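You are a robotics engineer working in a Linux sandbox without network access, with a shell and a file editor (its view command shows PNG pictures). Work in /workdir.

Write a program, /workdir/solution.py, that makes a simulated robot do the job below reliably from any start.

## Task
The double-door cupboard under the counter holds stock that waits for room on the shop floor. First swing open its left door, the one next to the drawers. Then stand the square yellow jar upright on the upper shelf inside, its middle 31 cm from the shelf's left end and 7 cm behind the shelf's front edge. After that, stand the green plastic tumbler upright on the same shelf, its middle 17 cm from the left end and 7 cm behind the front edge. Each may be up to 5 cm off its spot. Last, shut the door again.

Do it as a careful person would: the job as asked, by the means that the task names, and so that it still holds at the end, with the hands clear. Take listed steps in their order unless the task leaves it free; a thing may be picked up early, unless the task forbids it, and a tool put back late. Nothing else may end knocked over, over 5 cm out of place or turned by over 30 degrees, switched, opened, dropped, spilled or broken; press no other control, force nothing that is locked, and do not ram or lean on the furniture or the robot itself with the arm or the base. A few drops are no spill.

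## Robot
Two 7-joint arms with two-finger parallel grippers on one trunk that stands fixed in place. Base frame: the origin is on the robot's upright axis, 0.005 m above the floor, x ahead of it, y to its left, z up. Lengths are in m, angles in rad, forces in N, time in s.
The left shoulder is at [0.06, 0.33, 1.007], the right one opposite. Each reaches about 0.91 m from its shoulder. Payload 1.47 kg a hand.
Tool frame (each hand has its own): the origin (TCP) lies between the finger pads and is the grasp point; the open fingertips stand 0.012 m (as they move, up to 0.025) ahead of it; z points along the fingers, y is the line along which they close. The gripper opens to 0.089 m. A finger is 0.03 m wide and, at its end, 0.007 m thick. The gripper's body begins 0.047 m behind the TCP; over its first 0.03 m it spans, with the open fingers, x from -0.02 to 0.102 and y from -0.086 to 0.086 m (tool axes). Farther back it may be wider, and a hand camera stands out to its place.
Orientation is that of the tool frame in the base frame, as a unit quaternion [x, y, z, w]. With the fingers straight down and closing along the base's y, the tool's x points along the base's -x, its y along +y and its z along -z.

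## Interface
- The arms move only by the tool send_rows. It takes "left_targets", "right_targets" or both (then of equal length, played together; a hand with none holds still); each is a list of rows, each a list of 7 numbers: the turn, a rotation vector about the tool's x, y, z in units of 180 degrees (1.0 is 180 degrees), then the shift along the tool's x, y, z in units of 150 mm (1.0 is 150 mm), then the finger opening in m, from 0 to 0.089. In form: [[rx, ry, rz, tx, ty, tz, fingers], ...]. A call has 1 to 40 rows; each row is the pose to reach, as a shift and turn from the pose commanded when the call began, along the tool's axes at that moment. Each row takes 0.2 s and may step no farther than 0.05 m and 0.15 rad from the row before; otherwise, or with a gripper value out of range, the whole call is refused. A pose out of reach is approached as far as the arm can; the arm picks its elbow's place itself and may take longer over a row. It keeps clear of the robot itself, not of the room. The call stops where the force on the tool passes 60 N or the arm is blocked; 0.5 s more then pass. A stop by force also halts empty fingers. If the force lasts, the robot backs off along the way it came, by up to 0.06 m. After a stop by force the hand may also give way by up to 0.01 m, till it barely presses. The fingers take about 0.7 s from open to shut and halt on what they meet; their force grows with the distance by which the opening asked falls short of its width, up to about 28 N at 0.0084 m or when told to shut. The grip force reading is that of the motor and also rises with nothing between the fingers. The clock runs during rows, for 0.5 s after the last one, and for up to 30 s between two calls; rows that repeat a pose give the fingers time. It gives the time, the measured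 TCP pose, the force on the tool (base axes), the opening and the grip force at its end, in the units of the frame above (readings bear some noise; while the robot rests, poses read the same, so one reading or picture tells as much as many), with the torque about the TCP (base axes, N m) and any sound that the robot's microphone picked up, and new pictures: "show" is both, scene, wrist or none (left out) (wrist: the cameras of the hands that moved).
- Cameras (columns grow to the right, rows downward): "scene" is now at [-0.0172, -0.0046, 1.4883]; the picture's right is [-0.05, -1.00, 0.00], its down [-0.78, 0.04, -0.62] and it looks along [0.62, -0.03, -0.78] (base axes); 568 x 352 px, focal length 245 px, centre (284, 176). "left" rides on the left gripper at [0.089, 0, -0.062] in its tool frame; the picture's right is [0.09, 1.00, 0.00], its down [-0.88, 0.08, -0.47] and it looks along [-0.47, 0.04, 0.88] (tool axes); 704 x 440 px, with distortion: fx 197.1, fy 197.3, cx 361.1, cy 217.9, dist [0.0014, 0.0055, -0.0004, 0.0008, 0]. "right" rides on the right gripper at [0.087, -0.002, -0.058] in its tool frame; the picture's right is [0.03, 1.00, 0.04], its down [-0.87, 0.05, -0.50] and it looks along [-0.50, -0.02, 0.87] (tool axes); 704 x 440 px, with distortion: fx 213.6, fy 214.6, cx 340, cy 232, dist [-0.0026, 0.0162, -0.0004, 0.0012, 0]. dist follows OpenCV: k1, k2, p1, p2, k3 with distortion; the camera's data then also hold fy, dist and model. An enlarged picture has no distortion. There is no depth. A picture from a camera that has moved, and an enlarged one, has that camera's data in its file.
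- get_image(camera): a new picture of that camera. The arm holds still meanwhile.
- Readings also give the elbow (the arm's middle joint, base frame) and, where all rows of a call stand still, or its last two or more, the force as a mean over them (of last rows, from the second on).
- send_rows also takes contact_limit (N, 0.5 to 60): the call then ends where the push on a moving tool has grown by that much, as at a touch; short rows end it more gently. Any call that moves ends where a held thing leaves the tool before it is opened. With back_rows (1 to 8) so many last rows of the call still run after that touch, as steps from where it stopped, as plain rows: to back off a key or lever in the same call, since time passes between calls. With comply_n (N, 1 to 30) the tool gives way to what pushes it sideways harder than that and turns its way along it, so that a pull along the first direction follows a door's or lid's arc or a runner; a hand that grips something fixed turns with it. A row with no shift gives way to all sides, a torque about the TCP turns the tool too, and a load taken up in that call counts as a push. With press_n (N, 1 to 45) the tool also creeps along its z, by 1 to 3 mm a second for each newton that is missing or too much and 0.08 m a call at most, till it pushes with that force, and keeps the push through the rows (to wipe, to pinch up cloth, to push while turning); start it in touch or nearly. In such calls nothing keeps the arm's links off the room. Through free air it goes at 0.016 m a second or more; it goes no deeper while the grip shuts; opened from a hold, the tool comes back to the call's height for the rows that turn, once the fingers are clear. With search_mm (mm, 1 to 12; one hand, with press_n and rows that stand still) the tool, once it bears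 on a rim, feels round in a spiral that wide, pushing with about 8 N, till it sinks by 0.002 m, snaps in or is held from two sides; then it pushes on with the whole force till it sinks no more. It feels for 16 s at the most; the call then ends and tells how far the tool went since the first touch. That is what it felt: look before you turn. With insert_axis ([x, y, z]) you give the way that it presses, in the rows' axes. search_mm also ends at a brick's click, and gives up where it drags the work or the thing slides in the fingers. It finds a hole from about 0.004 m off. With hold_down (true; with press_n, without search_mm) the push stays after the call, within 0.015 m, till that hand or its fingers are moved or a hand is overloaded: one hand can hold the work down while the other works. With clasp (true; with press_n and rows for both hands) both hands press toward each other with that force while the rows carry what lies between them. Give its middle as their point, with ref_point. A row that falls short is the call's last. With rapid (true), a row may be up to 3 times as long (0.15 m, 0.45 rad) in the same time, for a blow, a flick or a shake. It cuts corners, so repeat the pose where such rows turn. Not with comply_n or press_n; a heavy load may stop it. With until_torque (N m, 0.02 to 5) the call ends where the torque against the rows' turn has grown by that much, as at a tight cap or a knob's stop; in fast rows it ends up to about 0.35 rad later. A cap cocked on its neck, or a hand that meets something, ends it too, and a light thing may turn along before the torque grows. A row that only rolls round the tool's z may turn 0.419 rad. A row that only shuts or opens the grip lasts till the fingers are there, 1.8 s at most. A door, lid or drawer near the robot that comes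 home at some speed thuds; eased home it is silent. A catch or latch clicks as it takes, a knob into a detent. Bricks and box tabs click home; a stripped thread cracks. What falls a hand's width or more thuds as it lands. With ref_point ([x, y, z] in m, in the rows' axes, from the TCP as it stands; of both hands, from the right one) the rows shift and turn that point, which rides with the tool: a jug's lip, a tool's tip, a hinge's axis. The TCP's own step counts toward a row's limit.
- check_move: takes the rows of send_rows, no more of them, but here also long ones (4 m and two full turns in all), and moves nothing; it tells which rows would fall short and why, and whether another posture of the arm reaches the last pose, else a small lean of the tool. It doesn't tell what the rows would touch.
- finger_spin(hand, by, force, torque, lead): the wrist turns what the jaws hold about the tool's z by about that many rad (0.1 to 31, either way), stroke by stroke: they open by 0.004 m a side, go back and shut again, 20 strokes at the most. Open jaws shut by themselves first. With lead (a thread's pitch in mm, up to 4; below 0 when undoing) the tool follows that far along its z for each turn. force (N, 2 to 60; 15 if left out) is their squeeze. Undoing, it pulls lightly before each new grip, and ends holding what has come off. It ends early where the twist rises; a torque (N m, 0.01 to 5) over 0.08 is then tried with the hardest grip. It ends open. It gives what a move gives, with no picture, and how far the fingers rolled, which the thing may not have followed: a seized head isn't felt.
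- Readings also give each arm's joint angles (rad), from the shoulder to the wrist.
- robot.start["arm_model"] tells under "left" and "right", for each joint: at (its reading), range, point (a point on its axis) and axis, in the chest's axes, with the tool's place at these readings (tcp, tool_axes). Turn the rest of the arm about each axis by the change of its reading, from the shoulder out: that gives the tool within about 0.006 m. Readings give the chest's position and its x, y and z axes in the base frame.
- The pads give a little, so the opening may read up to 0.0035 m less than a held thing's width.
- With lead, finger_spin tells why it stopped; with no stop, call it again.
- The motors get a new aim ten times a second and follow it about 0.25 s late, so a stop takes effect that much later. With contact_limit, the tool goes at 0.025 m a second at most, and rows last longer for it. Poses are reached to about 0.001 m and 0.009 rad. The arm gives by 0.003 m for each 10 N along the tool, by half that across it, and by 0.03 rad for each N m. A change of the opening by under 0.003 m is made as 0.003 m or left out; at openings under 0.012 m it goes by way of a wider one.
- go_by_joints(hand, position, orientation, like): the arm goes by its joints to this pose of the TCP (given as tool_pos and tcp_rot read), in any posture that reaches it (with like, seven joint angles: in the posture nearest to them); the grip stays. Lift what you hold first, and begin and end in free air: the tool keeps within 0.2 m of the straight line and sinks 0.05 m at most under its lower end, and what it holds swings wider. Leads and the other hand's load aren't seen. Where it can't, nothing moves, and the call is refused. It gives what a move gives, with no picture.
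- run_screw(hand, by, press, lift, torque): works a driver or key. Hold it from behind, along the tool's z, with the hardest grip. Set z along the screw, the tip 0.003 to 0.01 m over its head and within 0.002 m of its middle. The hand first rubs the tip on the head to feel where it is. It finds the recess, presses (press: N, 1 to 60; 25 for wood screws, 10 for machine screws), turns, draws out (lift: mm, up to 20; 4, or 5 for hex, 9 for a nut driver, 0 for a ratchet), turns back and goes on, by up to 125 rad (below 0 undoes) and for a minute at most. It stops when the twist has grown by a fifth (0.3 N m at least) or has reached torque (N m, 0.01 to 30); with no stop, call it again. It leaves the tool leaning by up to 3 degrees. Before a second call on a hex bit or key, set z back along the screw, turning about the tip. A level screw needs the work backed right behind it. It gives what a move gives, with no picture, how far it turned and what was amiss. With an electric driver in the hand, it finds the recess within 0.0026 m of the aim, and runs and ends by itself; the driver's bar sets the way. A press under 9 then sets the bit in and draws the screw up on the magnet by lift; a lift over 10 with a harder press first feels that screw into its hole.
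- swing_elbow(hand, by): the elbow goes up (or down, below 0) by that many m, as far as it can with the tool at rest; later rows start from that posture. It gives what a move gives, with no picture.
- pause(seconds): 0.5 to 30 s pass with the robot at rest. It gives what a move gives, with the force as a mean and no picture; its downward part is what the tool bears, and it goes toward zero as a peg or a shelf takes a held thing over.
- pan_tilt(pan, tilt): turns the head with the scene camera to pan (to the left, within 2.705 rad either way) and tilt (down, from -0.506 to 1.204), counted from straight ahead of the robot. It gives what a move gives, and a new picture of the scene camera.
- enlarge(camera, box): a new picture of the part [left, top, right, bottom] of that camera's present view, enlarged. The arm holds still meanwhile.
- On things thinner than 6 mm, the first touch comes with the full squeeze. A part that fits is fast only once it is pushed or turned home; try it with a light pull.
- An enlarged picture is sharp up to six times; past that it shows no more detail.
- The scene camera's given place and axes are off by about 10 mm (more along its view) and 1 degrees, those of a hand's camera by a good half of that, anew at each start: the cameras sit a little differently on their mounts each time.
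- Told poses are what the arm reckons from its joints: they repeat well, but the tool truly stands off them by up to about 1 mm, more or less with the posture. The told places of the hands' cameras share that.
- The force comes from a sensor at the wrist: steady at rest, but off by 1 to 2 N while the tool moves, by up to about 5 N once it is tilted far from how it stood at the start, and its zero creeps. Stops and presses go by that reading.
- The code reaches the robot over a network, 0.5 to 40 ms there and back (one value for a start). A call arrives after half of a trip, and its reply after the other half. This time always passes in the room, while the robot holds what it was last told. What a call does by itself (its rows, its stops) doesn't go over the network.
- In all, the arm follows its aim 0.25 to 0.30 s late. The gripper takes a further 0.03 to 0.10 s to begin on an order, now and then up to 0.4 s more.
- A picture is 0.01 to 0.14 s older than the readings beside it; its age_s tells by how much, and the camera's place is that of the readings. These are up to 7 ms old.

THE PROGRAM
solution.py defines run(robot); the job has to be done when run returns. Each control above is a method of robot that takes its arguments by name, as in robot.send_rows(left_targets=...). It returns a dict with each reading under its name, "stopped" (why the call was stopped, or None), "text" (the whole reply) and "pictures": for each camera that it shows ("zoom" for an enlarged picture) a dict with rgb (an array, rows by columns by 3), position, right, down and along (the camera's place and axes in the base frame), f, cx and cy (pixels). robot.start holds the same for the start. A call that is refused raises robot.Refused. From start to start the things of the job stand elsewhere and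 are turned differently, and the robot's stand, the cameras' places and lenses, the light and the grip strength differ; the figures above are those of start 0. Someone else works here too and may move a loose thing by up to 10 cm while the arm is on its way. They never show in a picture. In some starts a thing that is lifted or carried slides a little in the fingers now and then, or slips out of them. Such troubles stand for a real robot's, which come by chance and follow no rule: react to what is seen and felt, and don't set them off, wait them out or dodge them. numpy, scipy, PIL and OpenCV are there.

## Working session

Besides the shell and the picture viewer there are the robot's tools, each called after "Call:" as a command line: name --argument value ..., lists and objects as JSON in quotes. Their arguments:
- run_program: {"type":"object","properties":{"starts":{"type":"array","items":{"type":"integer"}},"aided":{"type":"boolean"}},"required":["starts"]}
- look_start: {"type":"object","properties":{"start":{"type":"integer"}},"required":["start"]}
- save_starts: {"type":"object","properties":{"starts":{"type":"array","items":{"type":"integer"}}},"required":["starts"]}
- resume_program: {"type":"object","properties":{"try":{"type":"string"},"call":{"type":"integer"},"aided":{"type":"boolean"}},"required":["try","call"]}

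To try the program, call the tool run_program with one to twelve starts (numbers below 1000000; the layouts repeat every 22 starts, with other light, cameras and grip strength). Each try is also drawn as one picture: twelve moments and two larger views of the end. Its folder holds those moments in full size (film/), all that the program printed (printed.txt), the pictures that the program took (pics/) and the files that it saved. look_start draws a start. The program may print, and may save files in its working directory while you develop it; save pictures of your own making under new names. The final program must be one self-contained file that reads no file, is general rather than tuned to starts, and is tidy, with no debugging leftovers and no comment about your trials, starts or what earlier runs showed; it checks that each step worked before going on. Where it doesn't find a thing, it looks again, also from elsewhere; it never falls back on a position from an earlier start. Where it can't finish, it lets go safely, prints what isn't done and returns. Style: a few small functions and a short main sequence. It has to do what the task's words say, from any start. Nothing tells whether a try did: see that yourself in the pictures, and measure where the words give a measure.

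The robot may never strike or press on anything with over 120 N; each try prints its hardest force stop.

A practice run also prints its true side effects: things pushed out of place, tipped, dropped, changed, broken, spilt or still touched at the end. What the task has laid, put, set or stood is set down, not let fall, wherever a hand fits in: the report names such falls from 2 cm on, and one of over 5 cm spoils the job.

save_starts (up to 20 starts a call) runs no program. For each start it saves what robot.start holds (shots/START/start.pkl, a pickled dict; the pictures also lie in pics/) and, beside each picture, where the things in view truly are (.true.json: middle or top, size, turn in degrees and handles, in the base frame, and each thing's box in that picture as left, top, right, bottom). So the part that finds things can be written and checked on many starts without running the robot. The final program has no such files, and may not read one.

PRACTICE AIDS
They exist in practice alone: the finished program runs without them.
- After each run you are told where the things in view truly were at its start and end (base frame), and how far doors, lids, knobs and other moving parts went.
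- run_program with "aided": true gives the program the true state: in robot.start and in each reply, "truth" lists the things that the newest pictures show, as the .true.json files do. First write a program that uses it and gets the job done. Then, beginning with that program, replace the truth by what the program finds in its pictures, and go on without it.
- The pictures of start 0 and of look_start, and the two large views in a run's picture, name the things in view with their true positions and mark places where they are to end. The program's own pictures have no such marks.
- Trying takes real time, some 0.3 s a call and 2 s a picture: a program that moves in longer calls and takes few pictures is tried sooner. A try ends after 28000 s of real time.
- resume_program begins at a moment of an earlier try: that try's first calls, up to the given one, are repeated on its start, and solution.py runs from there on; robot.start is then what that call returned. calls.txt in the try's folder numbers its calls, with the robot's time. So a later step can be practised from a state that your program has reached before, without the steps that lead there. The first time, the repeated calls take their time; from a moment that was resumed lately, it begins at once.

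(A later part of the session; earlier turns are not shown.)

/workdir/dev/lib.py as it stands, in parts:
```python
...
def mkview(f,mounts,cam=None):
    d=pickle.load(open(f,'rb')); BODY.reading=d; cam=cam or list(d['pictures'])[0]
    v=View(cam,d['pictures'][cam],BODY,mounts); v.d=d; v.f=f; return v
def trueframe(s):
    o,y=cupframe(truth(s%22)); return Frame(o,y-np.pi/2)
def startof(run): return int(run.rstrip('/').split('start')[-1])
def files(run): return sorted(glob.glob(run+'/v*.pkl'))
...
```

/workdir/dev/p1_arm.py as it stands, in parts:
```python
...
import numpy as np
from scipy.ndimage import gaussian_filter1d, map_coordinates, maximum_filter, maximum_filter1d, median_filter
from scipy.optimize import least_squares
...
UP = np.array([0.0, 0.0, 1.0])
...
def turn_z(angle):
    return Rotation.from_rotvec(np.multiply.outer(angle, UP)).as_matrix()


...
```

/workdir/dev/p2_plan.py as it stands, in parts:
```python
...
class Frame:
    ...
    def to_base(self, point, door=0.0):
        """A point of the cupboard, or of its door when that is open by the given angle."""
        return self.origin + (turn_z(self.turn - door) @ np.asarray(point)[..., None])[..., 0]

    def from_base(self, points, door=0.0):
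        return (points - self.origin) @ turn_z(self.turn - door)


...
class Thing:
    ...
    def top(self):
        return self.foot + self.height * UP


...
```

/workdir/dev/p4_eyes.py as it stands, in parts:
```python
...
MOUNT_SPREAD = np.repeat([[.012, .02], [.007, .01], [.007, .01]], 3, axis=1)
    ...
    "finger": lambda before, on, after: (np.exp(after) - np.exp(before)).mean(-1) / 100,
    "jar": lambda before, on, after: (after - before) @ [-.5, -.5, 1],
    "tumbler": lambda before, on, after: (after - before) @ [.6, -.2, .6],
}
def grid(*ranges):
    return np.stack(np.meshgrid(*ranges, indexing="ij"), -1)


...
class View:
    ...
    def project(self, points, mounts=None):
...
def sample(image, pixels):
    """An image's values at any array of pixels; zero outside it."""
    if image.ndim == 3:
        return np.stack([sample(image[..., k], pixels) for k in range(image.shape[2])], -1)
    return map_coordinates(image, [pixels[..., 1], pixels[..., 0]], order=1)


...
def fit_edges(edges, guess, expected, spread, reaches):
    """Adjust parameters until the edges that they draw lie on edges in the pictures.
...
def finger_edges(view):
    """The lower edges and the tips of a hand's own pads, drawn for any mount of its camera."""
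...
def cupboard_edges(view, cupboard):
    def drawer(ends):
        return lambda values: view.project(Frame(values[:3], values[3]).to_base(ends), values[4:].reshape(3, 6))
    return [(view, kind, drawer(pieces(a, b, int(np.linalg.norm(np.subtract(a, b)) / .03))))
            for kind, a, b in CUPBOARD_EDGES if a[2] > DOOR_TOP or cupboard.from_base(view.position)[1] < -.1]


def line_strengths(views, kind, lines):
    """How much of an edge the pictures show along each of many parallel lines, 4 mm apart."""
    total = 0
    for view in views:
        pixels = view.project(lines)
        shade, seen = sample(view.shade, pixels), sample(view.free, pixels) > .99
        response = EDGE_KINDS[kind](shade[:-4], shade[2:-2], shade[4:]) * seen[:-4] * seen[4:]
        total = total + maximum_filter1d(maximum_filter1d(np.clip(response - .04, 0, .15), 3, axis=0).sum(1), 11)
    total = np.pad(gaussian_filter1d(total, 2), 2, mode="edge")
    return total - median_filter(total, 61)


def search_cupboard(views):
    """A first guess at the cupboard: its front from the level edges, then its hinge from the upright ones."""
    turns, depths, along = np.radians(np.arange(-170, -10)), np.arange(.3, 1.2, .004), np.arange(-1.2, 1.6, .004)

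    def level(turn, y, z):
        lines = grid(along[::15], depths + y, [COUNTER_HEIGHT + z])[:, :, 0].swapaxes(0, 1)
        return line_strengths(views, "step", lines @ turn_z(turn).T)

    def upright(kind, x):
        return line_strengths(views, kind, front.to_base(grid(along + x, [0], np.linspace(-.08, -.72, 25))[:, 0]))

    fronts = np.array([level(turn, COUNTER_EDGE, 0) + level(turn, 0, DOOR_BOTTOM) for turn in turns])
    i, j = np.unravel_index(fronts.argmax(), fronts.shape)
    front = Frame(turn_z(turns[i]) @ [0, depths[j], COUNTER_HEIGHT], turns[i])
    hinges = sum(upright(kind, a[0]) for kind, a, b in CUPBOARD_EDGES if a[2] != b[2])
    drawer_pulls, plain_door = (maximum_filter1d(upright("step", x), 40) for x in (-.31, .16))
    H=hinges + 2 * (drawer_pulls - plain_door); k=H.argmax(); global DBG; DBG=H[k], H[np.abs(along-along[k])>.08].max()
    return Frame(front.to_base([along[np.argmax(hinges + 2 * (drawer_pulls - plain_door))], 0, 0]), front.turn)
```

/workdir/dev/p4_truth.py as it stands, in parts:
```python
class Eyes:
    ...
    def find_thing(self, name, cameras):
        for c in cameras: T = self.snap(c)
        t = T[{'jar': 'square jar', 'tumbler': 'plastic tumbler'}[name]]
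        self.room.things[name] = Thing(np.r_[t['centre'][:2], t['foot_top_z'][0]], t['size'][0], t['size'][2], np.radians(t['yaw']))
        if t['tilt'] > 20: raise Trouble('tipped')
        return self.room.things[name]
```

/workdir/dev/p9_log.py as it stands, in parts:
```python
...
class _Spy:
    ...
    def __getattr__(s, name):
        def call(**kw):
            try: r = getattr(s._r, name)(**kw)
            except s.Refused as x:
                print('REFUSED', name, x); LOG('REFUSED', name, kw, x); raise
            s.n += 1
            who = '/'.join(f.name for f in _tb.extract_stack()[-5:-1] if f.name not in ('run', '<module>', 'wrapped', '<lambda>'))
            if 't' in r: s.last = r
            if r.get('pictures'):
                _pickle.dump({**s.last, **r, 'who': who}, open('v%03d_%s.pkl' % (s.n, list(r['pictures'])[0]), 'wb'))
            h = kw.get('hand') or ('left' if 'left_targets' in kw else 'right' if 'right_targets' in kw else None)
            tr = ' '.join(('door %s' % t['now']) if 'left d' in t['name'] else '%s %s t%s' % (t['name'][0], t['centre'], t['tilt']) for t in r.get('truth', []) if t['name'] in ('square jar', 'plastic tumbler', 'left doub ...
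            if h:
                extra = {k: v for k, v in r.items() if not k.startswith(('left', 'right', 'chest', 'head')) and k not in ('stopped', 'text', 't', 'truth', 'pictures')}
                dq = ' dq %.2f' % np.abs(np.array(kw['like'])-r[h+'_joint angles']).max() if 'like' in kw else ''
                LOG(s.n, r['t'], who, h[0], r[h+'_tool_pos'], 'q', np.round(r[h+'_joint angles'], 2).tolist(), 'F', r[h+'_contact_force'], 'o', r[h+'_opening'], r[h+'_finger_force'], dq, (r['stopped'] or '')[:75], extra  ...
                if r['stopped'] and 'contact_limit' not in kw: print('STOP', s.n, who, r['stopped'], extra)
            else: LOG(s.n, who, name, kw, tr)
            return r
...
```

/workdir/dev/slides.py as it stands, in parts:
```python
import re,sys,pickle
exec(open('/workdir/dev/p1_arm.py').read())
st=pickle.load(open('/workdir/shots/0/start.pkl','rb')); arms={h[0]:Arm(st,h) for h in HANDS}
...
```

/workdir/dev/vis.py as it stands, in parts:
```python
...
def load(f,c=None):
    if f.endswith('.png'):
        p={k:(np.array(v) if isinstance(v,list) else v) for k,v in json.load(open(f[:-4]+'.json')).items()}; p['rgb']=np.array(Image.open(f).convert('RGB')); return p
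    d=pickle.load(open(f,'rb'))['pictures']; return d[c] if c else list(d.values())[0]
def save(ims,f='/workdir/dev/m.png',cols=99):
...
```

View /workdir/dev/m.png

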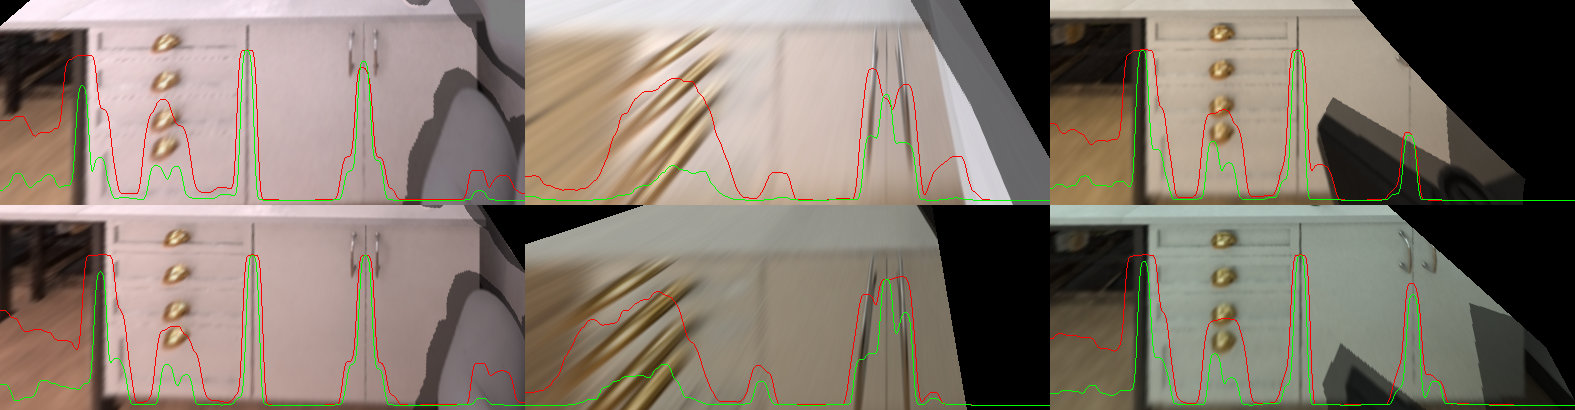

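```bash
cd /workdir/dev && python3 - <<'E'
s=open('p4_eyes.py').read()
s=s.replace('''    total = np.pad(gaussian_filter1d(total, 2), 2, mode="edge")
    return total - median_filter(total, 61)''','''    return np.pad(gaussian_filter1d(total, 2), 2, mode="edge")''')
s=s.replace("np.unravel_index(fronts.argmax(), fronts.shape)","np.unravel_index(np.argmax(fronts - median_filter(fronts, (1, 61))), fronts.shape)")
s=s.replace("    drawer_pulls, plain_door = (maximum_filter1d(upright(\"step\", x), 40) for x in (-.31, .16))\n","    drawer_pulls, plain_door = upright(\"step\", -.31), maximum_filter1d(upright(\"step\", .17), 45)\n")
s=s.replace("2 * (drawer_pulls - plain_door)","drawer_pulls - 2 * plain_door")
open('p4_eyes.py','w').write(s)
E
cat > t1.py <<'E'
from lib import *
import lib
out=[]
for r in sorted(glob.glob('/workdir/runs/0[01][089]_*')):
    m=np.zeros((3,6)); V=[mkview(f,m) for f in files(r)[:3]]; T=trueframe(startof(r)); t=time.time()
    F=[finger_edges(v) for v in V[1:]]
    m.flat,n=fit_edges(lambda _:F,m.ravel().copy(),0,MOUNT_SPREAD.ravel(),(40,20,8,3))
    g=search_cupboard(V); print(startof(r),np.int32(lib.DBG),np.int32(T.from_base(g.origin)[:2]*1000),end=' | ')
E
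python3 t1.py
cat > t2.py <<'E'
from lib import *
ims=[]
for r in ['010_start20','010_start26','010_start12','010_start18']:
    fs=files('/workdir/runs/'+r); print([f[-14:] for f in fs])
    for f in fs[3:]:
        v=mkview(f,np.zeros((3,6)))
        if v.camera!='scene' and sum(i[0]==r for i in ims)<4: ims.append((r,cv2.resize(np.uint8(v.rgb),(440,275))))
save([i[1] for i in ims],cols=4)
E
python3 t2.py
```

```text
10 [41 14] [5 0] | 4 [39 15] [-3  3] | 0 [34 10] [17 -6] | 1 [23  7] [-17  -8] | 11 [33 13] [ 9 -1] | 2 [23  9] [6 1] | 3 [33 13] [0 1] | 5 [34 14] [ 8 -7] | 6 [39 14] [3 6] | 7 [31 11] [-9  8] | 8 [27 11] [  5 -18] | 9 [34 10] [15 -1] | 12 [32 10] [0 3] | 18 [33 11] [8 2] | 20 [29 11] [-2  6] | 26 [34 10] [-3  0] | ['v004_scene.pkl', 'v005_right.pkl', '/v006_left.pkl', 'v007_scene.pkl', 'v008_scene.pkl', '/v012_left.pkl', '/v014_left.pkl', '/v016_left.pkl', '/v018_left.pkl', '/v020_left.pkl', 'v029_right.pkl', 'v031_right.pkl', 'v033_right.pkl', 'v035_right.pkl', 'v037_right.pkl', 'v042_scene.pkl', 'v043_scene.pkl', 'v044_scene.pkl']
['v004_scene.pkl', 'v005_right.pkl', '/v006_left.pkl', 'v007_scene.pkl', 'v008_scene.pkl', 'v012_right.pkl', 'v015_right.pkl', 'v017_right.pkl', 'v019_right.pkl', 'v021_right.pkl', 'v027_scene.pkl', 'v028_scene.pkl', 'v029_scene.pkl']
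['v004_scene.pkl', 'v005_right.pkl', '/v006_left.pkl', 'v007_scene.pkl', 'v008_scene.pkl', 'v011_right.pkl', 'v013_right.pkl', 'v015_right.pkl', 'v017_right.pkl', 'v019_right.pkl', 'v024_scene.pkl', 'v025_scene.pkl', 'v026_scene.pkl']
['v004_scene.pkl', 'v005_right.pkl', '/v006_left.pkl', 'v007_scene.pkl', 'v008_scene.pkl', 'v011_right.pkl', 'v013_right.pkl', 'v015_right.pkl', 'v017_right.pkl', 'v019_right.pkl', 'v024_scene.pkl', 'v025_scene.pkl', 'v026_scene.pkl']
```

View /workdir/dev/m.png

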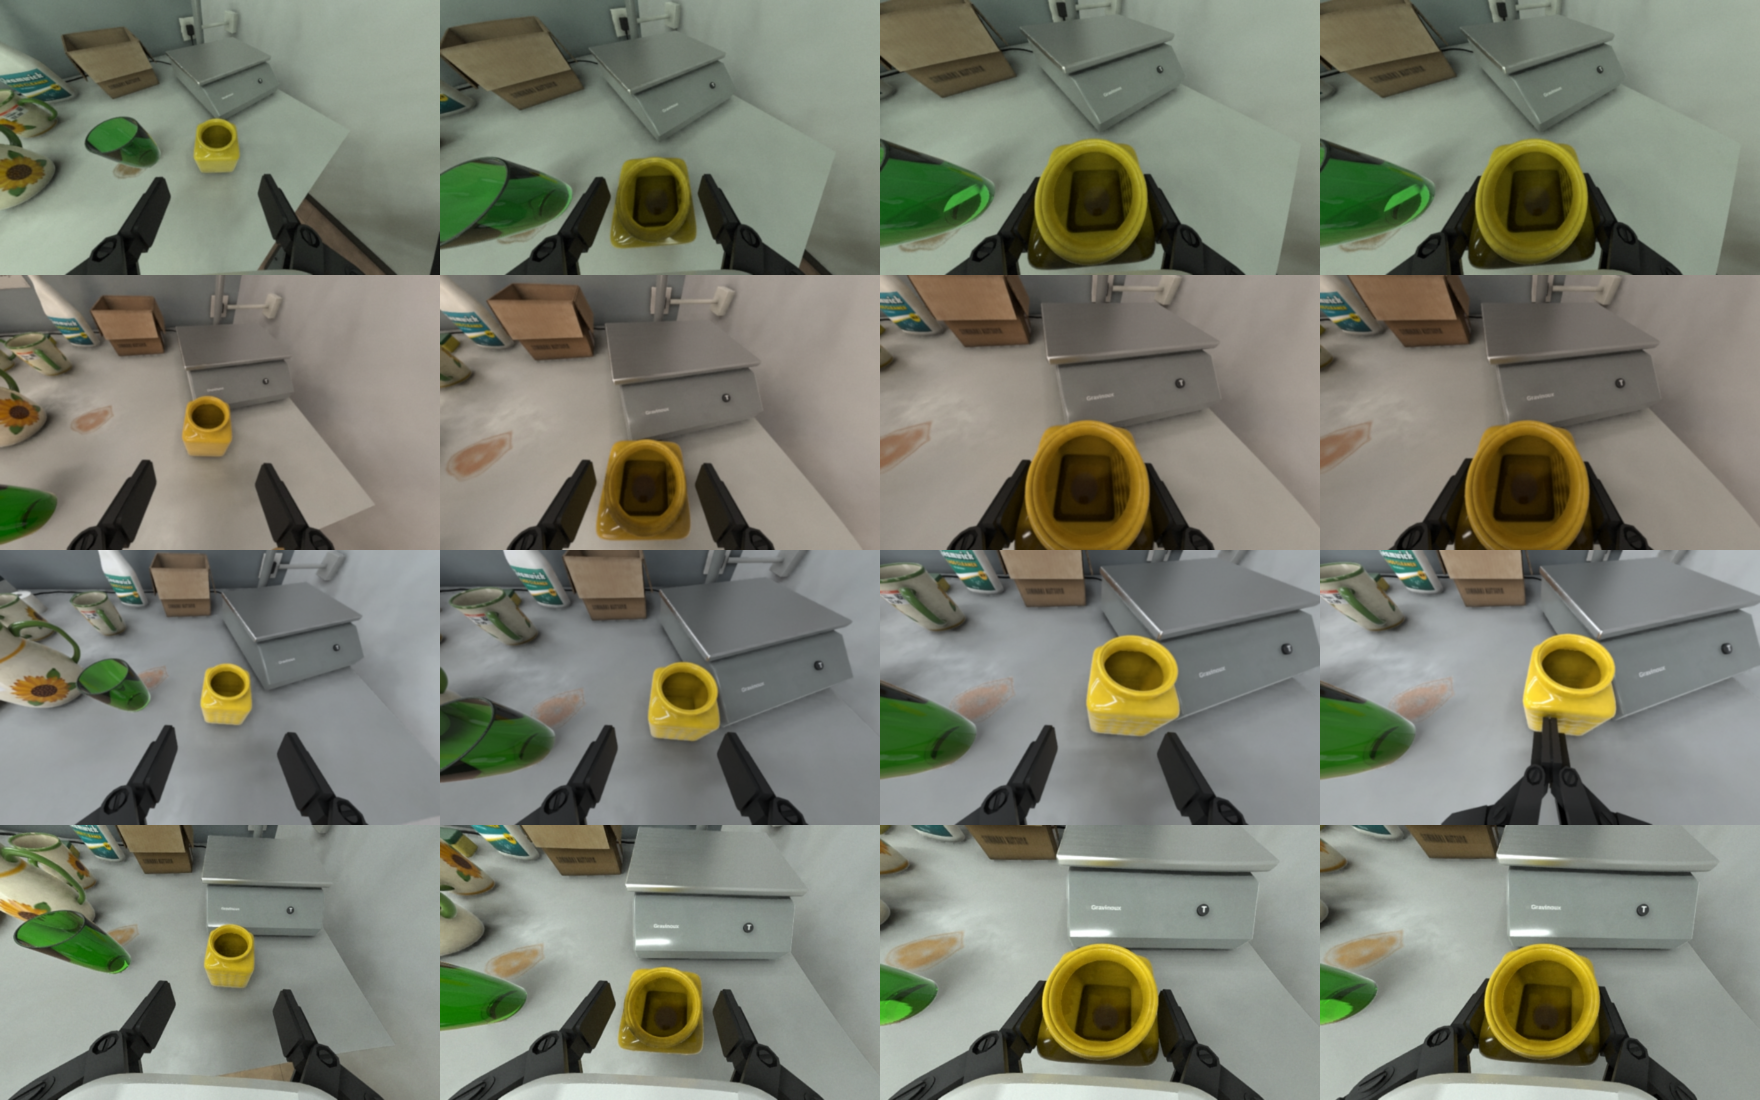

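```bash
cd /workdir/dev && python3 - <<'E'
s=open('p4_eyes.py').read()
i=s.index('    H=hinges'); j=s.index('    return Frame(front.to_base'); s=s[:i]+s[j:]
s+='''

# Each thing as convex parts made of rings: (share of its height, share of its width, roundness).
SHAPES = {"jar": [[(0, .9, .25), (.04, 1, .25), (.78, 1, .25), (.83, .94, .35)],
                  [(.85, .79, 1), (.95, .835, 1), (.985, .835, 1), (1, .79, 1)]],
          "tumbler": [[(0, .68, 1), (.3, .88, 1), (.6, .96, 1), (1, 1, 1)]]}
USUAL_SIZE = {"jar": (.08, .118), "tumbler": (.078, .11)}
TINTS = {"jar": lambda r, g, b: np.minimum(r, g) - b, "tumbler": lambda r, g, b: 2 * (g - np.maximum(r, b))}


def surface(part, thing, count=48):
    """Points on the rings of one part of a thing."""
    around = turn_z((np.arange(count) + .5) * 2 * np.pi / count)[:, :, 0]
    rings = [thing.width / 2 * width * (roundness * around + (1 - roundness) * np.sign(around))
             + thing.height * height * UP for height, width, roundness in part]
    return np.vstack(rings) @ turn_z(thing.turn).T + thing.foot


def tint_scores(views, name, thing, feet):
    """For a thing on each of the feet: how much of it would have its colour in the pictures, from -1 to 1."""
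    inside = grid(*[np.linspace(-.33, .33, 3) * thing.width] * 2, np.linspace(.05, .9, 5) * thing.height)
    scores = 0
    for view in views:
        pixels = view.project(feet[..., None, :] + inside.reshape(-1, 3))
        seen, shade = sample(view.free, pixels) > .99, sample(view.shade, pixels)
        if seen.any():
            white = np.median(shade[seen] - shade[seen].mean(-1, keepdims=True), axis=0)
            tint = TINTS[name](*np.moveaxis(shade - white, -1, 0))
            scores = scores + (np.clip((tint - .35) / .25, -1, 1) * seen).mean(-1)
    return scores + np.zeros(feet.shape[:-1])


def outline_edges(view, name, guess):
    """The pieces of a thing's outline in one picture, drawn for any place, size and turn."""
    def corners(values):
        return view.project(np.vstack([surface(part, Thing(values[:3], *values[3:])) for part in SHAPES[name]]))

    pixels, blends = np.float32(corners(guess)), []
    parts = np.split(np.arange(len(pixels)), len(SHAPES[name]))
    hulls = [part[cv2.convexHull(pixels[part], returnPoints=False)[:, 0]] for part in parts]
    for hull in hulls:
        loop = np.r_[hull, hull[0]]
        lengths = np.r_[0, np.cumsum(np.linalg.norm(np.diff(pixels[loop], axis=0), axis=1))]
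        stops = interp1d(lengths / lengths[-1], np.eye(len(pixels))[loop], axis=0)(np.linspace(0, 1, 61))
        blends += [(a, b) for a, b in zip(stops, stops[1:]) if all(
            other is hull or cv2.pointPolygonTest(pixels[other], tuple((a + b) / 2 @ pixels), False) < 0
            for other in hulls)]
    blends = np.swapaxes(blends, 0, 1)
    return view, name, lambda values: blends @ corners(values)


def fit_thing(views, name, thing, size_spread):
    """Fit a thing's outline to the pictures; returns it with the share of its outline that was matched."""
    def edges(values):
        return [outline_edges(view, name, values) for view in views]

    reach = max(view.focus[0] * .015 / np.linalg.norm(thing.top - view.position) for view in views)
    reaches, spread = np.geomspace(max(reach, 6), 3, 4), np.array([.1, .1, .001, size_spread, 1.3 * size_spread, 3])
    fits = []
    for turn in thing.turn + np.radians([0, 30, -30] if name == "jar" else [0]):
        guess = np.r_[thing.foot, thing.width, thing.height, turn]
        fits.append(fit_edges(edges, guess, guess, spread, reaches))
    values, matched = max(fits, key=lambda fit: sum(fit[1]))
    shown = sum(sample(view.free, draw(values).mean(0)).sum() for view, _, draw in edges(values))
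    return Thing(values[:3], *values[3:]), sum(matched) / max(shown, 40)
'''
open('p4_eyes.py','w').write(s)
s=open('p1_arm.py').read()
s=s.replace("from scipy.ndimage","from scipy.interpolate import interp1d\nfrom scipy.ndimage").replace("maximum_filter, ","")
open('p1_arm.py','w').write(s)
E
cat > calib.py <<'E'
from lib import *
C={}
for r in sorted(glob.glob('/workdir/runs/0[01][089]_*')):
    m=np.zeros((3,6)); V=[mkview(f,m) for f in files(r)[:3]]; g=trueframe(startof(r))
    F=[finger_edges(v) for v in V[1:]]
    m.flat,n=fit_edges(lambda _:F,m.ravel().copy(),0,MOUNT_SPREAD.ravel(),(40,20,8,3))
    x=np.r_[g.origin,g.turn,m.ravel()]
    if '010_' not in r: V.append(mkview(files(r)[5],m))
    x,n=fit_edges(lambda x:F+[e for v in V for e in cupboard_edges(v,g)],x,np.r_[g.origin[:2],.9,g.turn,np.zeros(18)],np.r_[.1,.1,.01,.1,MOUNT_SPREAD.ravel()],(12,8,5,3))
    C[r]=x
pickle.dump(C,open('calib.pkl','wb'))
E
python3 calib.py
cat > t3.py <<'E'
from lib import *
C=pickle.load(open('calib.pkl','rb'))
TN={'jar':'square jar','tumbler':'plastic tumbler'}
def tr(v,name):
    t=[t for t in v.d['truth'] if t['name']==TN[name]]
    return t and Thing(np.r_[t[0]['centre'][:2],t[0]['foot_top_z'][0]],t[0]['size'][0],t[0]['size'][2],np.radians(t[0]['yaw']))
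ims=[]; name=sys.argv[1]
for r,x in C.items():
    m=x[4:].reshape(3,6); cup=Frame(x[:3],x[3]); fs=files(r)
    feet=cup.to_base(grid(np.arange(-.3,.9,.008),np.arange(0,.48,.008),[0])[:,:,0])
    V=[mkview(f,m) for f in fs]; groups=[V[:3]]
    for v in V[3:]:
        t=tr(v,name)
        if v.camera!='scene' and t and v.opening>.088 and t.foot[2]>.8 and np.linalg.norm((v.tool[0]-t.top)[:2])<.16 and ('010_' not in r or v.tool[0][2]>t.top[2]): groups.append([v])
    th=Thing(None,*USUAL_SIZE[name]); sp=.006; out=[]
    for G in groups[:3]:
        t0=time.time(); S=gaussian_filter1d(gaussian_filter1d(tint_scores(G,name,th,feet),1,0),1,1); k=np.unravel_index(S.argmax(),S.shape)
        sec=S[np.linalg.norm(feet-feet[k],axis=-1)>.15].max()
        g=replace(th,foot=feet[k]); th,q=fit_thing(G,name,g,sp); sp=.002
        t=[tr(v,name) for v in G if tr(v,name)][0]; ax=turn_z(np.arctan2(*G[-1].tool[1][1::-1,2]))
        out.append('s%.1f/%.1f q%.2f %s w%.1f h%.1f a%.1f'%(S[k],sec,q,np.round((th.foot-t.foot)@ax*1000,1)[:2],1000*(th.width-t.width),1000*(th.top-t.top)[2],(np.degrees(th.turn-t.turn)+45)%90-45 if name=='jar' else 0))
        v=G[0]; vals=np.r_[th.foot,th.width,th.height,th.turn]; E=outline_edges(v,name,vals); p=E[2](vals).mean(0); c=p.mean(0); R=np.abs(p-c).max()*1.3
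        M=np.array([[100/R,0,100-c[0]*100/R],[0,100/R,100-c[1]*100/R]]); im=cv2.warpAffine(np.uint8(v.rgb),M,(200,200))
        for a in p@M[:,:2]+M[:,2]: cv2.circle(im,tuple(np.int32(a.round()).tolist()),1,(255,0,0),-1)
        ims.append(im)
    print(startof(r),' | '.join(out),'%.1fs'%(time.time()-t0))
save(ims,cols=9)
E
python3 t3.py jar
```

```text
10 s1.9/-0.3 q0.89 [ 2.3 -0.3] w-2.9 h-0.4 a-0.5 | s0.8/0.0 q0.92 [0.8 0. ] w-2.3 h0.0 a0.3 | s0.7/0.0 q0.78 [-0.8 -0.3] w-2.0 h0.4 a0.2 0.4s
4 s0.5/0.2 q0.70 [-0.7 -2.6] w-3.1 h-7.0 a1.7 | s0.9/0.0 q0.97 [3.2 0.2] w-1.3 h-2.5 a-1.5 | s0.9/0.2 q1.00 [1.1 0.5] w-1.2 h-0.3 a-0.3 0.3s
0 s2.8/0.8 q0.90 [-1.1 -1.5] w-5.0 h-1.1 a0.5 | s0.9/0.1 q1.00 [-0.2 -0.4] w-3.9 h-0.2 a-0.7 | s0.9/0.1 q1.01 [-0.1  0.1] w-2.7 h0.9 a-0.3 0.4s
1 s1.7/0.4 q0.79 [1.5 0.1] w-3.2 h-2.5 a1.5 | s0.9/0.2 q0.83 [1.5 0.4] w-1.9 h-0.9 a-1.4 | s0.8/0.3 q0.74 [0.9 0.6] w-1.5 h-0.4 a0.0 0.4s
11 s1.4/0.2 q0.91 [ 0.6 -1. ] w-3.0 h-0.1 a-0.4 | s0.9/0.1 q0.83 [ 2.1 -0.9] w-2.5 h-0.5 a-1.7 | s0.9/0.1 q0.93 [ 0.9 -0.5] w-1.3 h0.9 a-0.1 0.4s
2 s2.0/0.4 q0.84 [-1.  -0.5] w-3.6 h0.0 a-1.5 | s0.9/0.1 q0.99 [0.3 0.3] w-1.7 h0.3 a-0.4 | s0.8/0.0 q0.92 [-0.4  0.6] w-1.1 h1.3 a-0.8 0.3s
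3 s1.4/0.9 q0.40 [391. 411.] w-4.3 h-4.1 a14.8 | s0.9/0.0 q0.99 [ 0.4 -0.5] w-3.0 h-0.6 a0.8 | s0.9/0.1 q0.90 [-0.8 -0.3] w-2.3 h0.3 a0.9 0.4s
5 s1.1/0.1 q0.85 [ 0.2 -1.1] w-1.7 h-1.7 a-1.0 | s0.8/0.1 q0.94 [ 2.  -0.1] w-0.7 h-1.1 a-0.6 | s0.8/0.1 q0.58 [ 3.  -0.2] w-1.5 h-1.9 a-1.1 0.4s
6 s2.7/0.9 q0.85 [-0.6 -1.1] w-4.1 h-0.2 a-0.3 | s0.9/0.2 q0.74 [ 4.8 -2.3] w-5.1 h-1.8 a-13.1 | s0.9/0.2 q0.78 [ 0.8 -0.9] w-2.4 h-0.6 a-0.4 0.4s
7 s2.7/0.4 q0.92 [ 0.4 -0.5] w-2.6 h0.7 a-4.9 | s0.8/0.0 q1.01 [-0.6 -0.3] w-2.1 h1.0 a-0.9 | s0.9/0.1 q0.86 [0.  0.3] w-1.6 h1.7 a-0.3 0.3s
8 s0.8/0.4 q0.81 [-3.3  2.7] w-3.5 h-1.2 a-1.3 | s0.8/0.4 q1.00 [-0.3 -0.1] w-2.3 h0.4 a-0.4 | s0.8/0.3 q0.73 [ 0.7 -0. ] w-2.3 h0.2 a-1.0 0.4s
9 s2.6/0.9 q0.91 [ 1.5 -0.8] w-4.9 h-3.8 a3.6 | s0.9/0.0 q0.99 [2.1 0.5] w-4.2 h-2.1 a-1.3 | s0.9/0.2 q1.00 [0.7 0. ] w-3.0 h-0.6 a-1.3 0.3s
12 s0.9/0.4 q0.96 [0.9 0.6] w-2.4 h1.3 a0.5 | s0.9/0.0 q0.95 [ 0.8 -1.4] w-2.0 h0.6 a-1.2 | s0.9/0.0 q0.98 [0.  0.4] w-1.8 h2.0 a-0.6 0.3s
18 s2.7/0.4 q0.86 [ 0.5 -0.9] w-3.7 h-0.9 a-1.0 | s0.9/0.0 q0.97 [1.7 0.8] w-2.3 h-1.6 a-0.5 | s0.9/0.0 q1.00 [0.5 0.7] w-1.4 h-0.3 a-0.4 0.4s
20 s2.7/0.2 q0.96 [1.2 0.1] w-6.6 h-2.4 a-1.4 | s0.9/0.1 q0.91 [-0.7 -0.2] w-3.2 h0.9 a0.5 | s0.8/0.0 q0.98 [-1.  -0.2] w-1.9 h1.8 a-0.3 0.4s
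26 s0.9/0.0 q0.97 [ 1.  -2.6] w-2.6 h-2.2 a1.9 | s0.9/0.1 q1.00 [ 1.6 -0.1] w-2.0 h-1.0 a-0.3 | s0.8/0.0 q0.97 [0.7 0.2] w-1.3 h-0.2 a0.3 0.4s
```

View /workdir/dev/m.png

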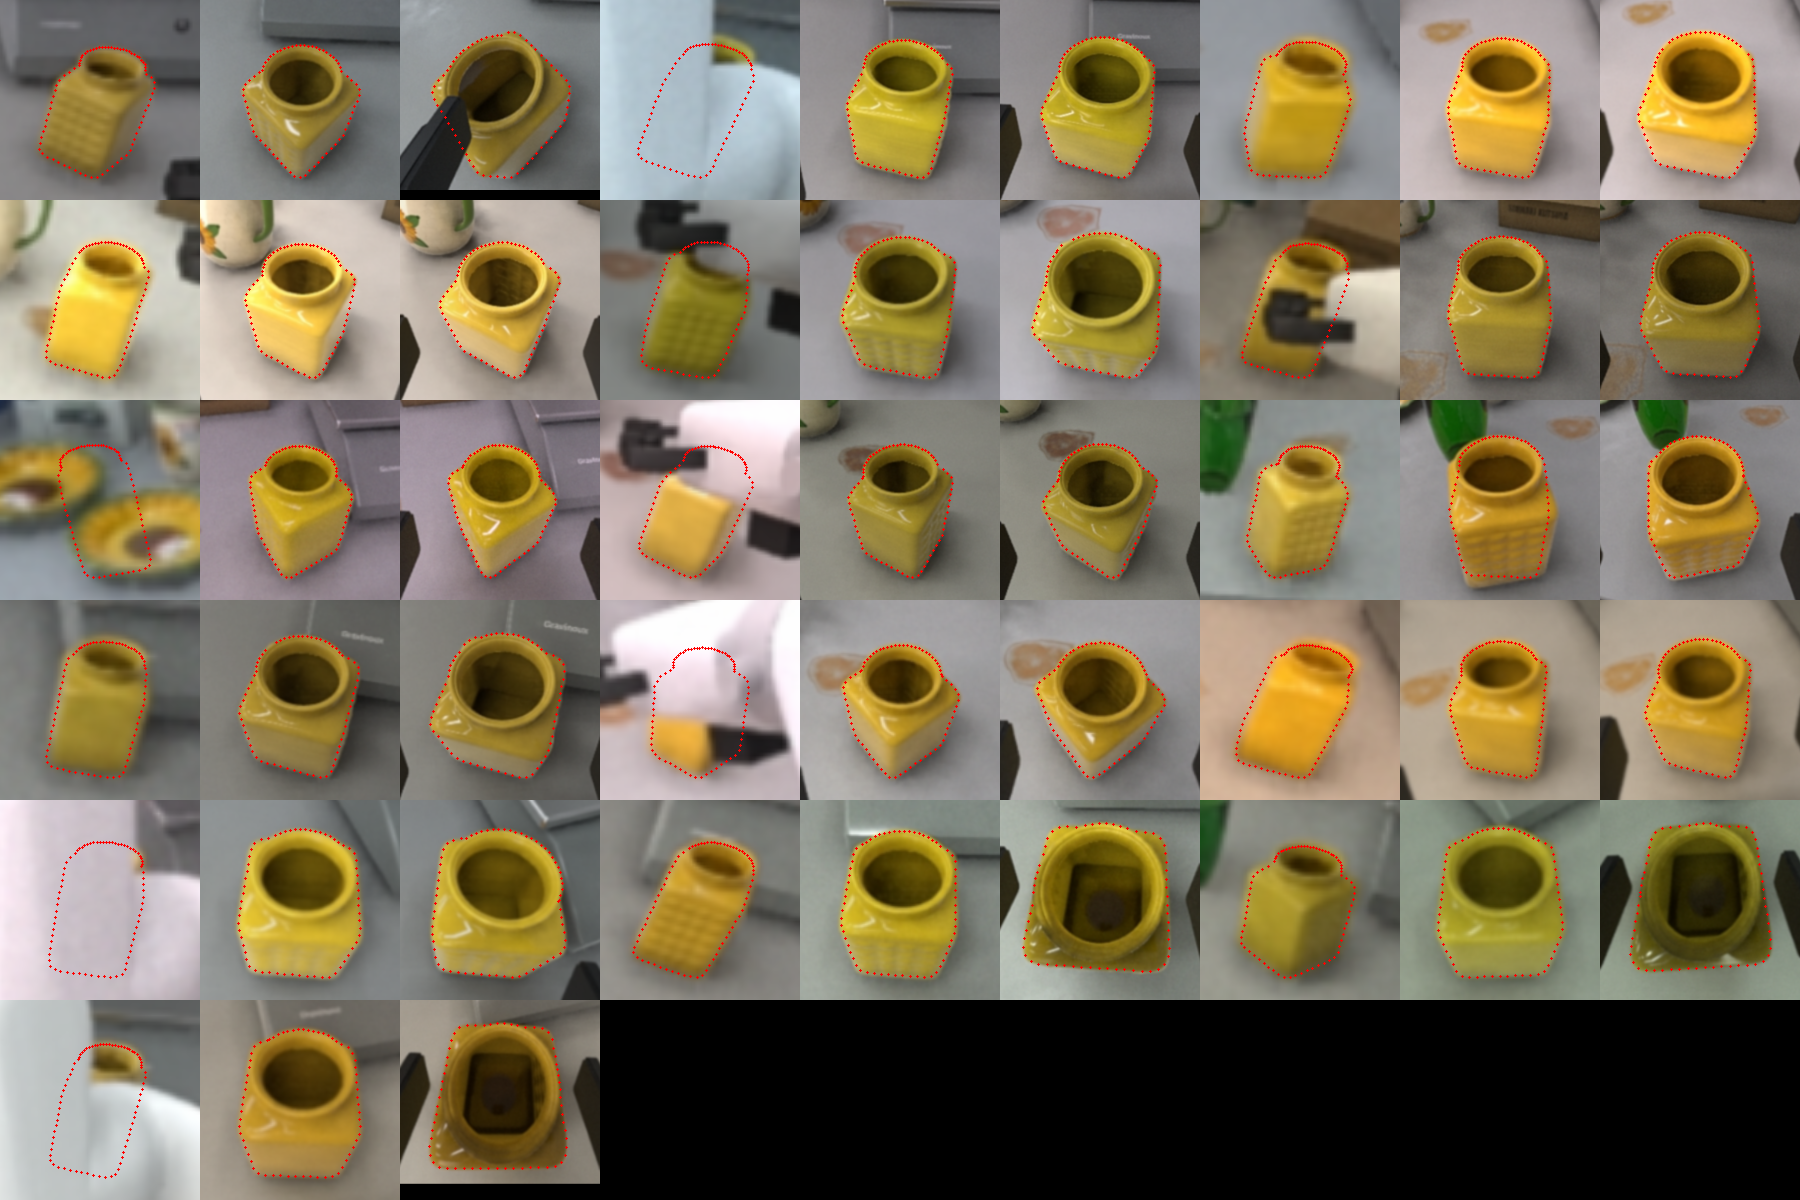

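```bash
cd /workdir/dev && python3 - <<'E'
s=open('p4_eyes.py').read()
s=s.replace('''(after - before) @ [-.5, -.5, 1],''','''2 * (np.exp(after @ [-.5, -.5, 1]) - np.exp(before @ [-.5, -.5, 1])),''')
s=s.replace('''(after - before) @ [.6, -.2, .6],''','''(np.exp(after) - np.exp(before)) @ [.6, -.2, .6] / 60,''')
s=s.replace("np.radians([0, 30, -30] if","np.radians([0, 18, -18, 36, -36] if")
s=s.replace('''    scores = 0
    for view in views:''','''    scores, weights = np.zeros(feet.shape[:-1]), .2
    for view in views:''')
s=s.replace('''            scores = scores + (np.clip((tint - .35) / .25, -1, 1) * seen).mean(-1)
    return scores + np.zeros(feet.shape[:-1])''','''            scores += (np.clip((tint - .35) / .25, -1, 1) * seen).mean(-1)
            weights += seen.mean(-1)
    return gaussian_filter(scores / weights, 1)''').replace("gaussian_filter1d","gaussian_filter")
open('p4_eyes.py','w').write(s)
s=open('p1_arm.py').read()
s=s.replace("gaussian_filter1d","gaussian_filter")
open('p1_arm.py','w').write(s)
s=open('t3.py').read()
s=s.replace("gaussian_filter1d(gaussian_filter1d(tint_scores(G,name,th,feet),1,0),1,1)","tint_scores(G,name,th,feet)")
open('t3.py','w').write(s)
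E
python3 t3.py jar; python3 t3.py tumbler
```

```text
10 s0.8/-0.1 q0.99 [1.8 0.2] w-1.6 h0.4 a-0.8 | s0.7/0.0 q0.99 [0.7 0. ] w-1.3 h0.4 a0.0 | s0.6/0.1 q0.99 [-0.8  0.1] w-1.1 h0.5 a-0.3 0.6s
4 s0.7/0.1 q0.70 [-1.  -1.9] w-1.7 h-7.0 a1.5 | s0.8/0.0 q0.86 [4.5 0.5] w0.4 h-2.4 a-0.8 | s0.8/0.3 q1.00 [1.7 0.4] w0.2 h-0.5 a-0.6 0.5s
0 s0.9/0.2 q0.97 [-0.2 -1.3] w-2.2 h1.7 a-0.4 | s0.8/0.3 q0.99 [-0.2 -0.1] w-2.2 h0.8 a-0.4 | s0.7/0.2 q1.00 [0.2 0.2] w-1.5 h1.4 a0.0 0.5s
1 s0.8/0.1 q0.90 [1.5 0.5] w-1.6 h-1.3 a0.1 | s0.7/0.1 q0.82 [1.5 0.5] w-1.0 h-0.5 a-1.5 | s0.7/0.2 q0.80 [0.8 0.7] w-1.0 h0.3 a-0.3 0.5s
11 s0.8/0.0 q0.94 [ 0.4 -0.7] w-1.2 h0.3 a-0.2 | s0.7/0.1 q0.97 [ 0.9 -0.1] w-0.5 h0.4 a-0.6 | s0.7/0.2 q1.00 [ 1.2 -0.3] w-0.0 h0.8 a-0.3 0.5s
2 s0.8/0.1 q0.81 [-0.4 -0.4] w-0.9 h1.4 a-0.2 | s0.7/0.3 q1.00 [0.3 0.5] w-0.8 h0.9 a-0.2 | s0.7/0.0 q1.00 [-0.1  0.7] w-0.7 h1.3 a0.0 0.5s
3 s0.8/0.4 q1.00 [-0.6 -0.8] w-1.3 h0.4 a1.2 | s0.8/0.0 q0.99 [ 0.5 -0.6] w-1.2 h0.5 a0.8 | s0.7/0.3 q0.97 [-0.4 -0.4] w-1.3 h0.9 a0.9 0.5s
5 s0.7/0.0 q0.93 [ 0.  -1.2] w-0.1 h-1.4 a-1.0 | s0.7/0.1 q0.99 [2.2 0. ] w-0.1 h-0.7 a-0.5 | s0.7/0.2 q0.94 [ 0.7 -0.2] w0.2 h-0.1 a-0.8 0.6s
6 s0.8/0.3 q0.87 [-0.4 -1.3] w-1.5 h0.6 a-0.6 | s0.7/0.2 q0.89 [-0.2 -0.4] w-1.2 h1.9 a0.6 | s0.7/0.1 q0.79 [-0.  -1.1] w-1.1 h0.4 a0.1 0.6s
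7 s0.8/0.2 q0.98 [ 0.4 -0.5] w-0.3 h1.4 a-3.0 | s0.7/0.1 q1.00 [-0.2 -0.2] w-1.0 h1.3 a-0.9 | s0.7/0.2 q0.98 [-0.2  0.4] w-1.0 h2.2 a-0.4 0.5s
8 s0.6/0.1 q0.85 [-3.4  3.5] w-2.1 h0.6 a-1.4 | s0.7/0.3 q1.01 [-0.6 -0. ] w-1.5 h1.6 a0.1 | s0.7/0.3 q0.84 [-0.2  0.3] w-1.4 h2.0 a-0.5 0.5s
9 s0.8/0.3 q0.98 [ 2.4 -1.5] w-1.3 h-0.7 a1.5 | s0.8/0.0 q1.01 [2.1 0.1] w-1.6 h-0.5 a-0.9 | s0.7/0.3 q1.00 [1. 0.] w-1.4 h0.0 a-1.1 0.5s
12 s0.8/0.2 q1.00 [0.5 1.6] w-1.0 h3.5 a0.7 | s0.7/0.0 q1.00 [-0.3 -1.4] w-0.8 h2.1 a-1.0 | s0.7/0.0 q1.00 [-0.5  0.6] w-0.7 h2.8 a0.2 0.5s
18 s0.9/0.1 q0.96 [ 0.6 -1.1] w-1.3 h1.5 a-0.2 | s0.7/0.0 q1.00 [1.7 0.8] w-0.7 h0.0 a-0.5 | s0.7/0.1 q0.98 [0.7 0.7] w-0.8 h0.2 a-0.4 0.5s
20 s0.8/0.1 q0.95 [1.2 0.1] w-4.0 h0.5 a-2.5 | s0.7/0.3 q1.00 [-0.6 -0.3] w-1.9 h2.6 a0.3 | s0.7/0.0 q1.00 [-0.7 -0.1] w-1.6 h2.4 a0.3 0.5s
26 s0.8/0.0 q0.97 [ 1. -2.] w-1.0 h-0.6 a1.4 | s0.7/0.2 q1.00 [ 1.7 -0.1] w-0.8 h0.2 a-0.3 | s0.7/0.0 q1.00 [0.9 0.2] w-0.8 h0.4 a0.2 0.5s
10 s0.7/-0.6 q0.99 [-0.8 -0.1] w-1.0 h-2.0 a0.0 | s0.0/0.0 q0.00 [-210.9  498.5] w-1.0 h-1.7 a0.0 | s0.4/0.0 q0.18 [52.4 -3.6] w-0.8 h-1.5 a0.0 0.1s/workdir/dev/p4_eyes.py:215: RuntimeWarning: invalid value encountered in divide
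  stops = interp1d(lengths / lengths[-1], np.eye(len(pixels))[loop], axis=0)(np.linspace(0, 1, 61))
Traceback (most recent call last):
  File "/workdir/dev/t3.py", line 19, in <module>
    g=replace(th,foot=feet[k]); th,q=fit_thing(G,name,g,sp); sp=.002
                                     ~~~~~~~~~^^^^^^^^^^^^^
  File "/workdir/dev/p4_eyes.py", line 233, in fit_thing
    fits.append(fit_edges(edges, guess, guess, spread, reaches))
                ~~~~~~~~~^^^^^^^^^^^^^^^^^^^^^^^^^^^^^^^^^^^^^^
  File "/workdir/dev/p4_eyes.py", line 121, in fit_edges
    guess = least_squares(errors, guess, x_scale=spread, max_nfev=12).x
            ~~~~~~~~~~~~~^^^^^^^^^^^^^^^^^^^^^^^^^^^^^^^^^^^^^^^^^^^^
ValueError: Residuals are not finite in the initial point.
```

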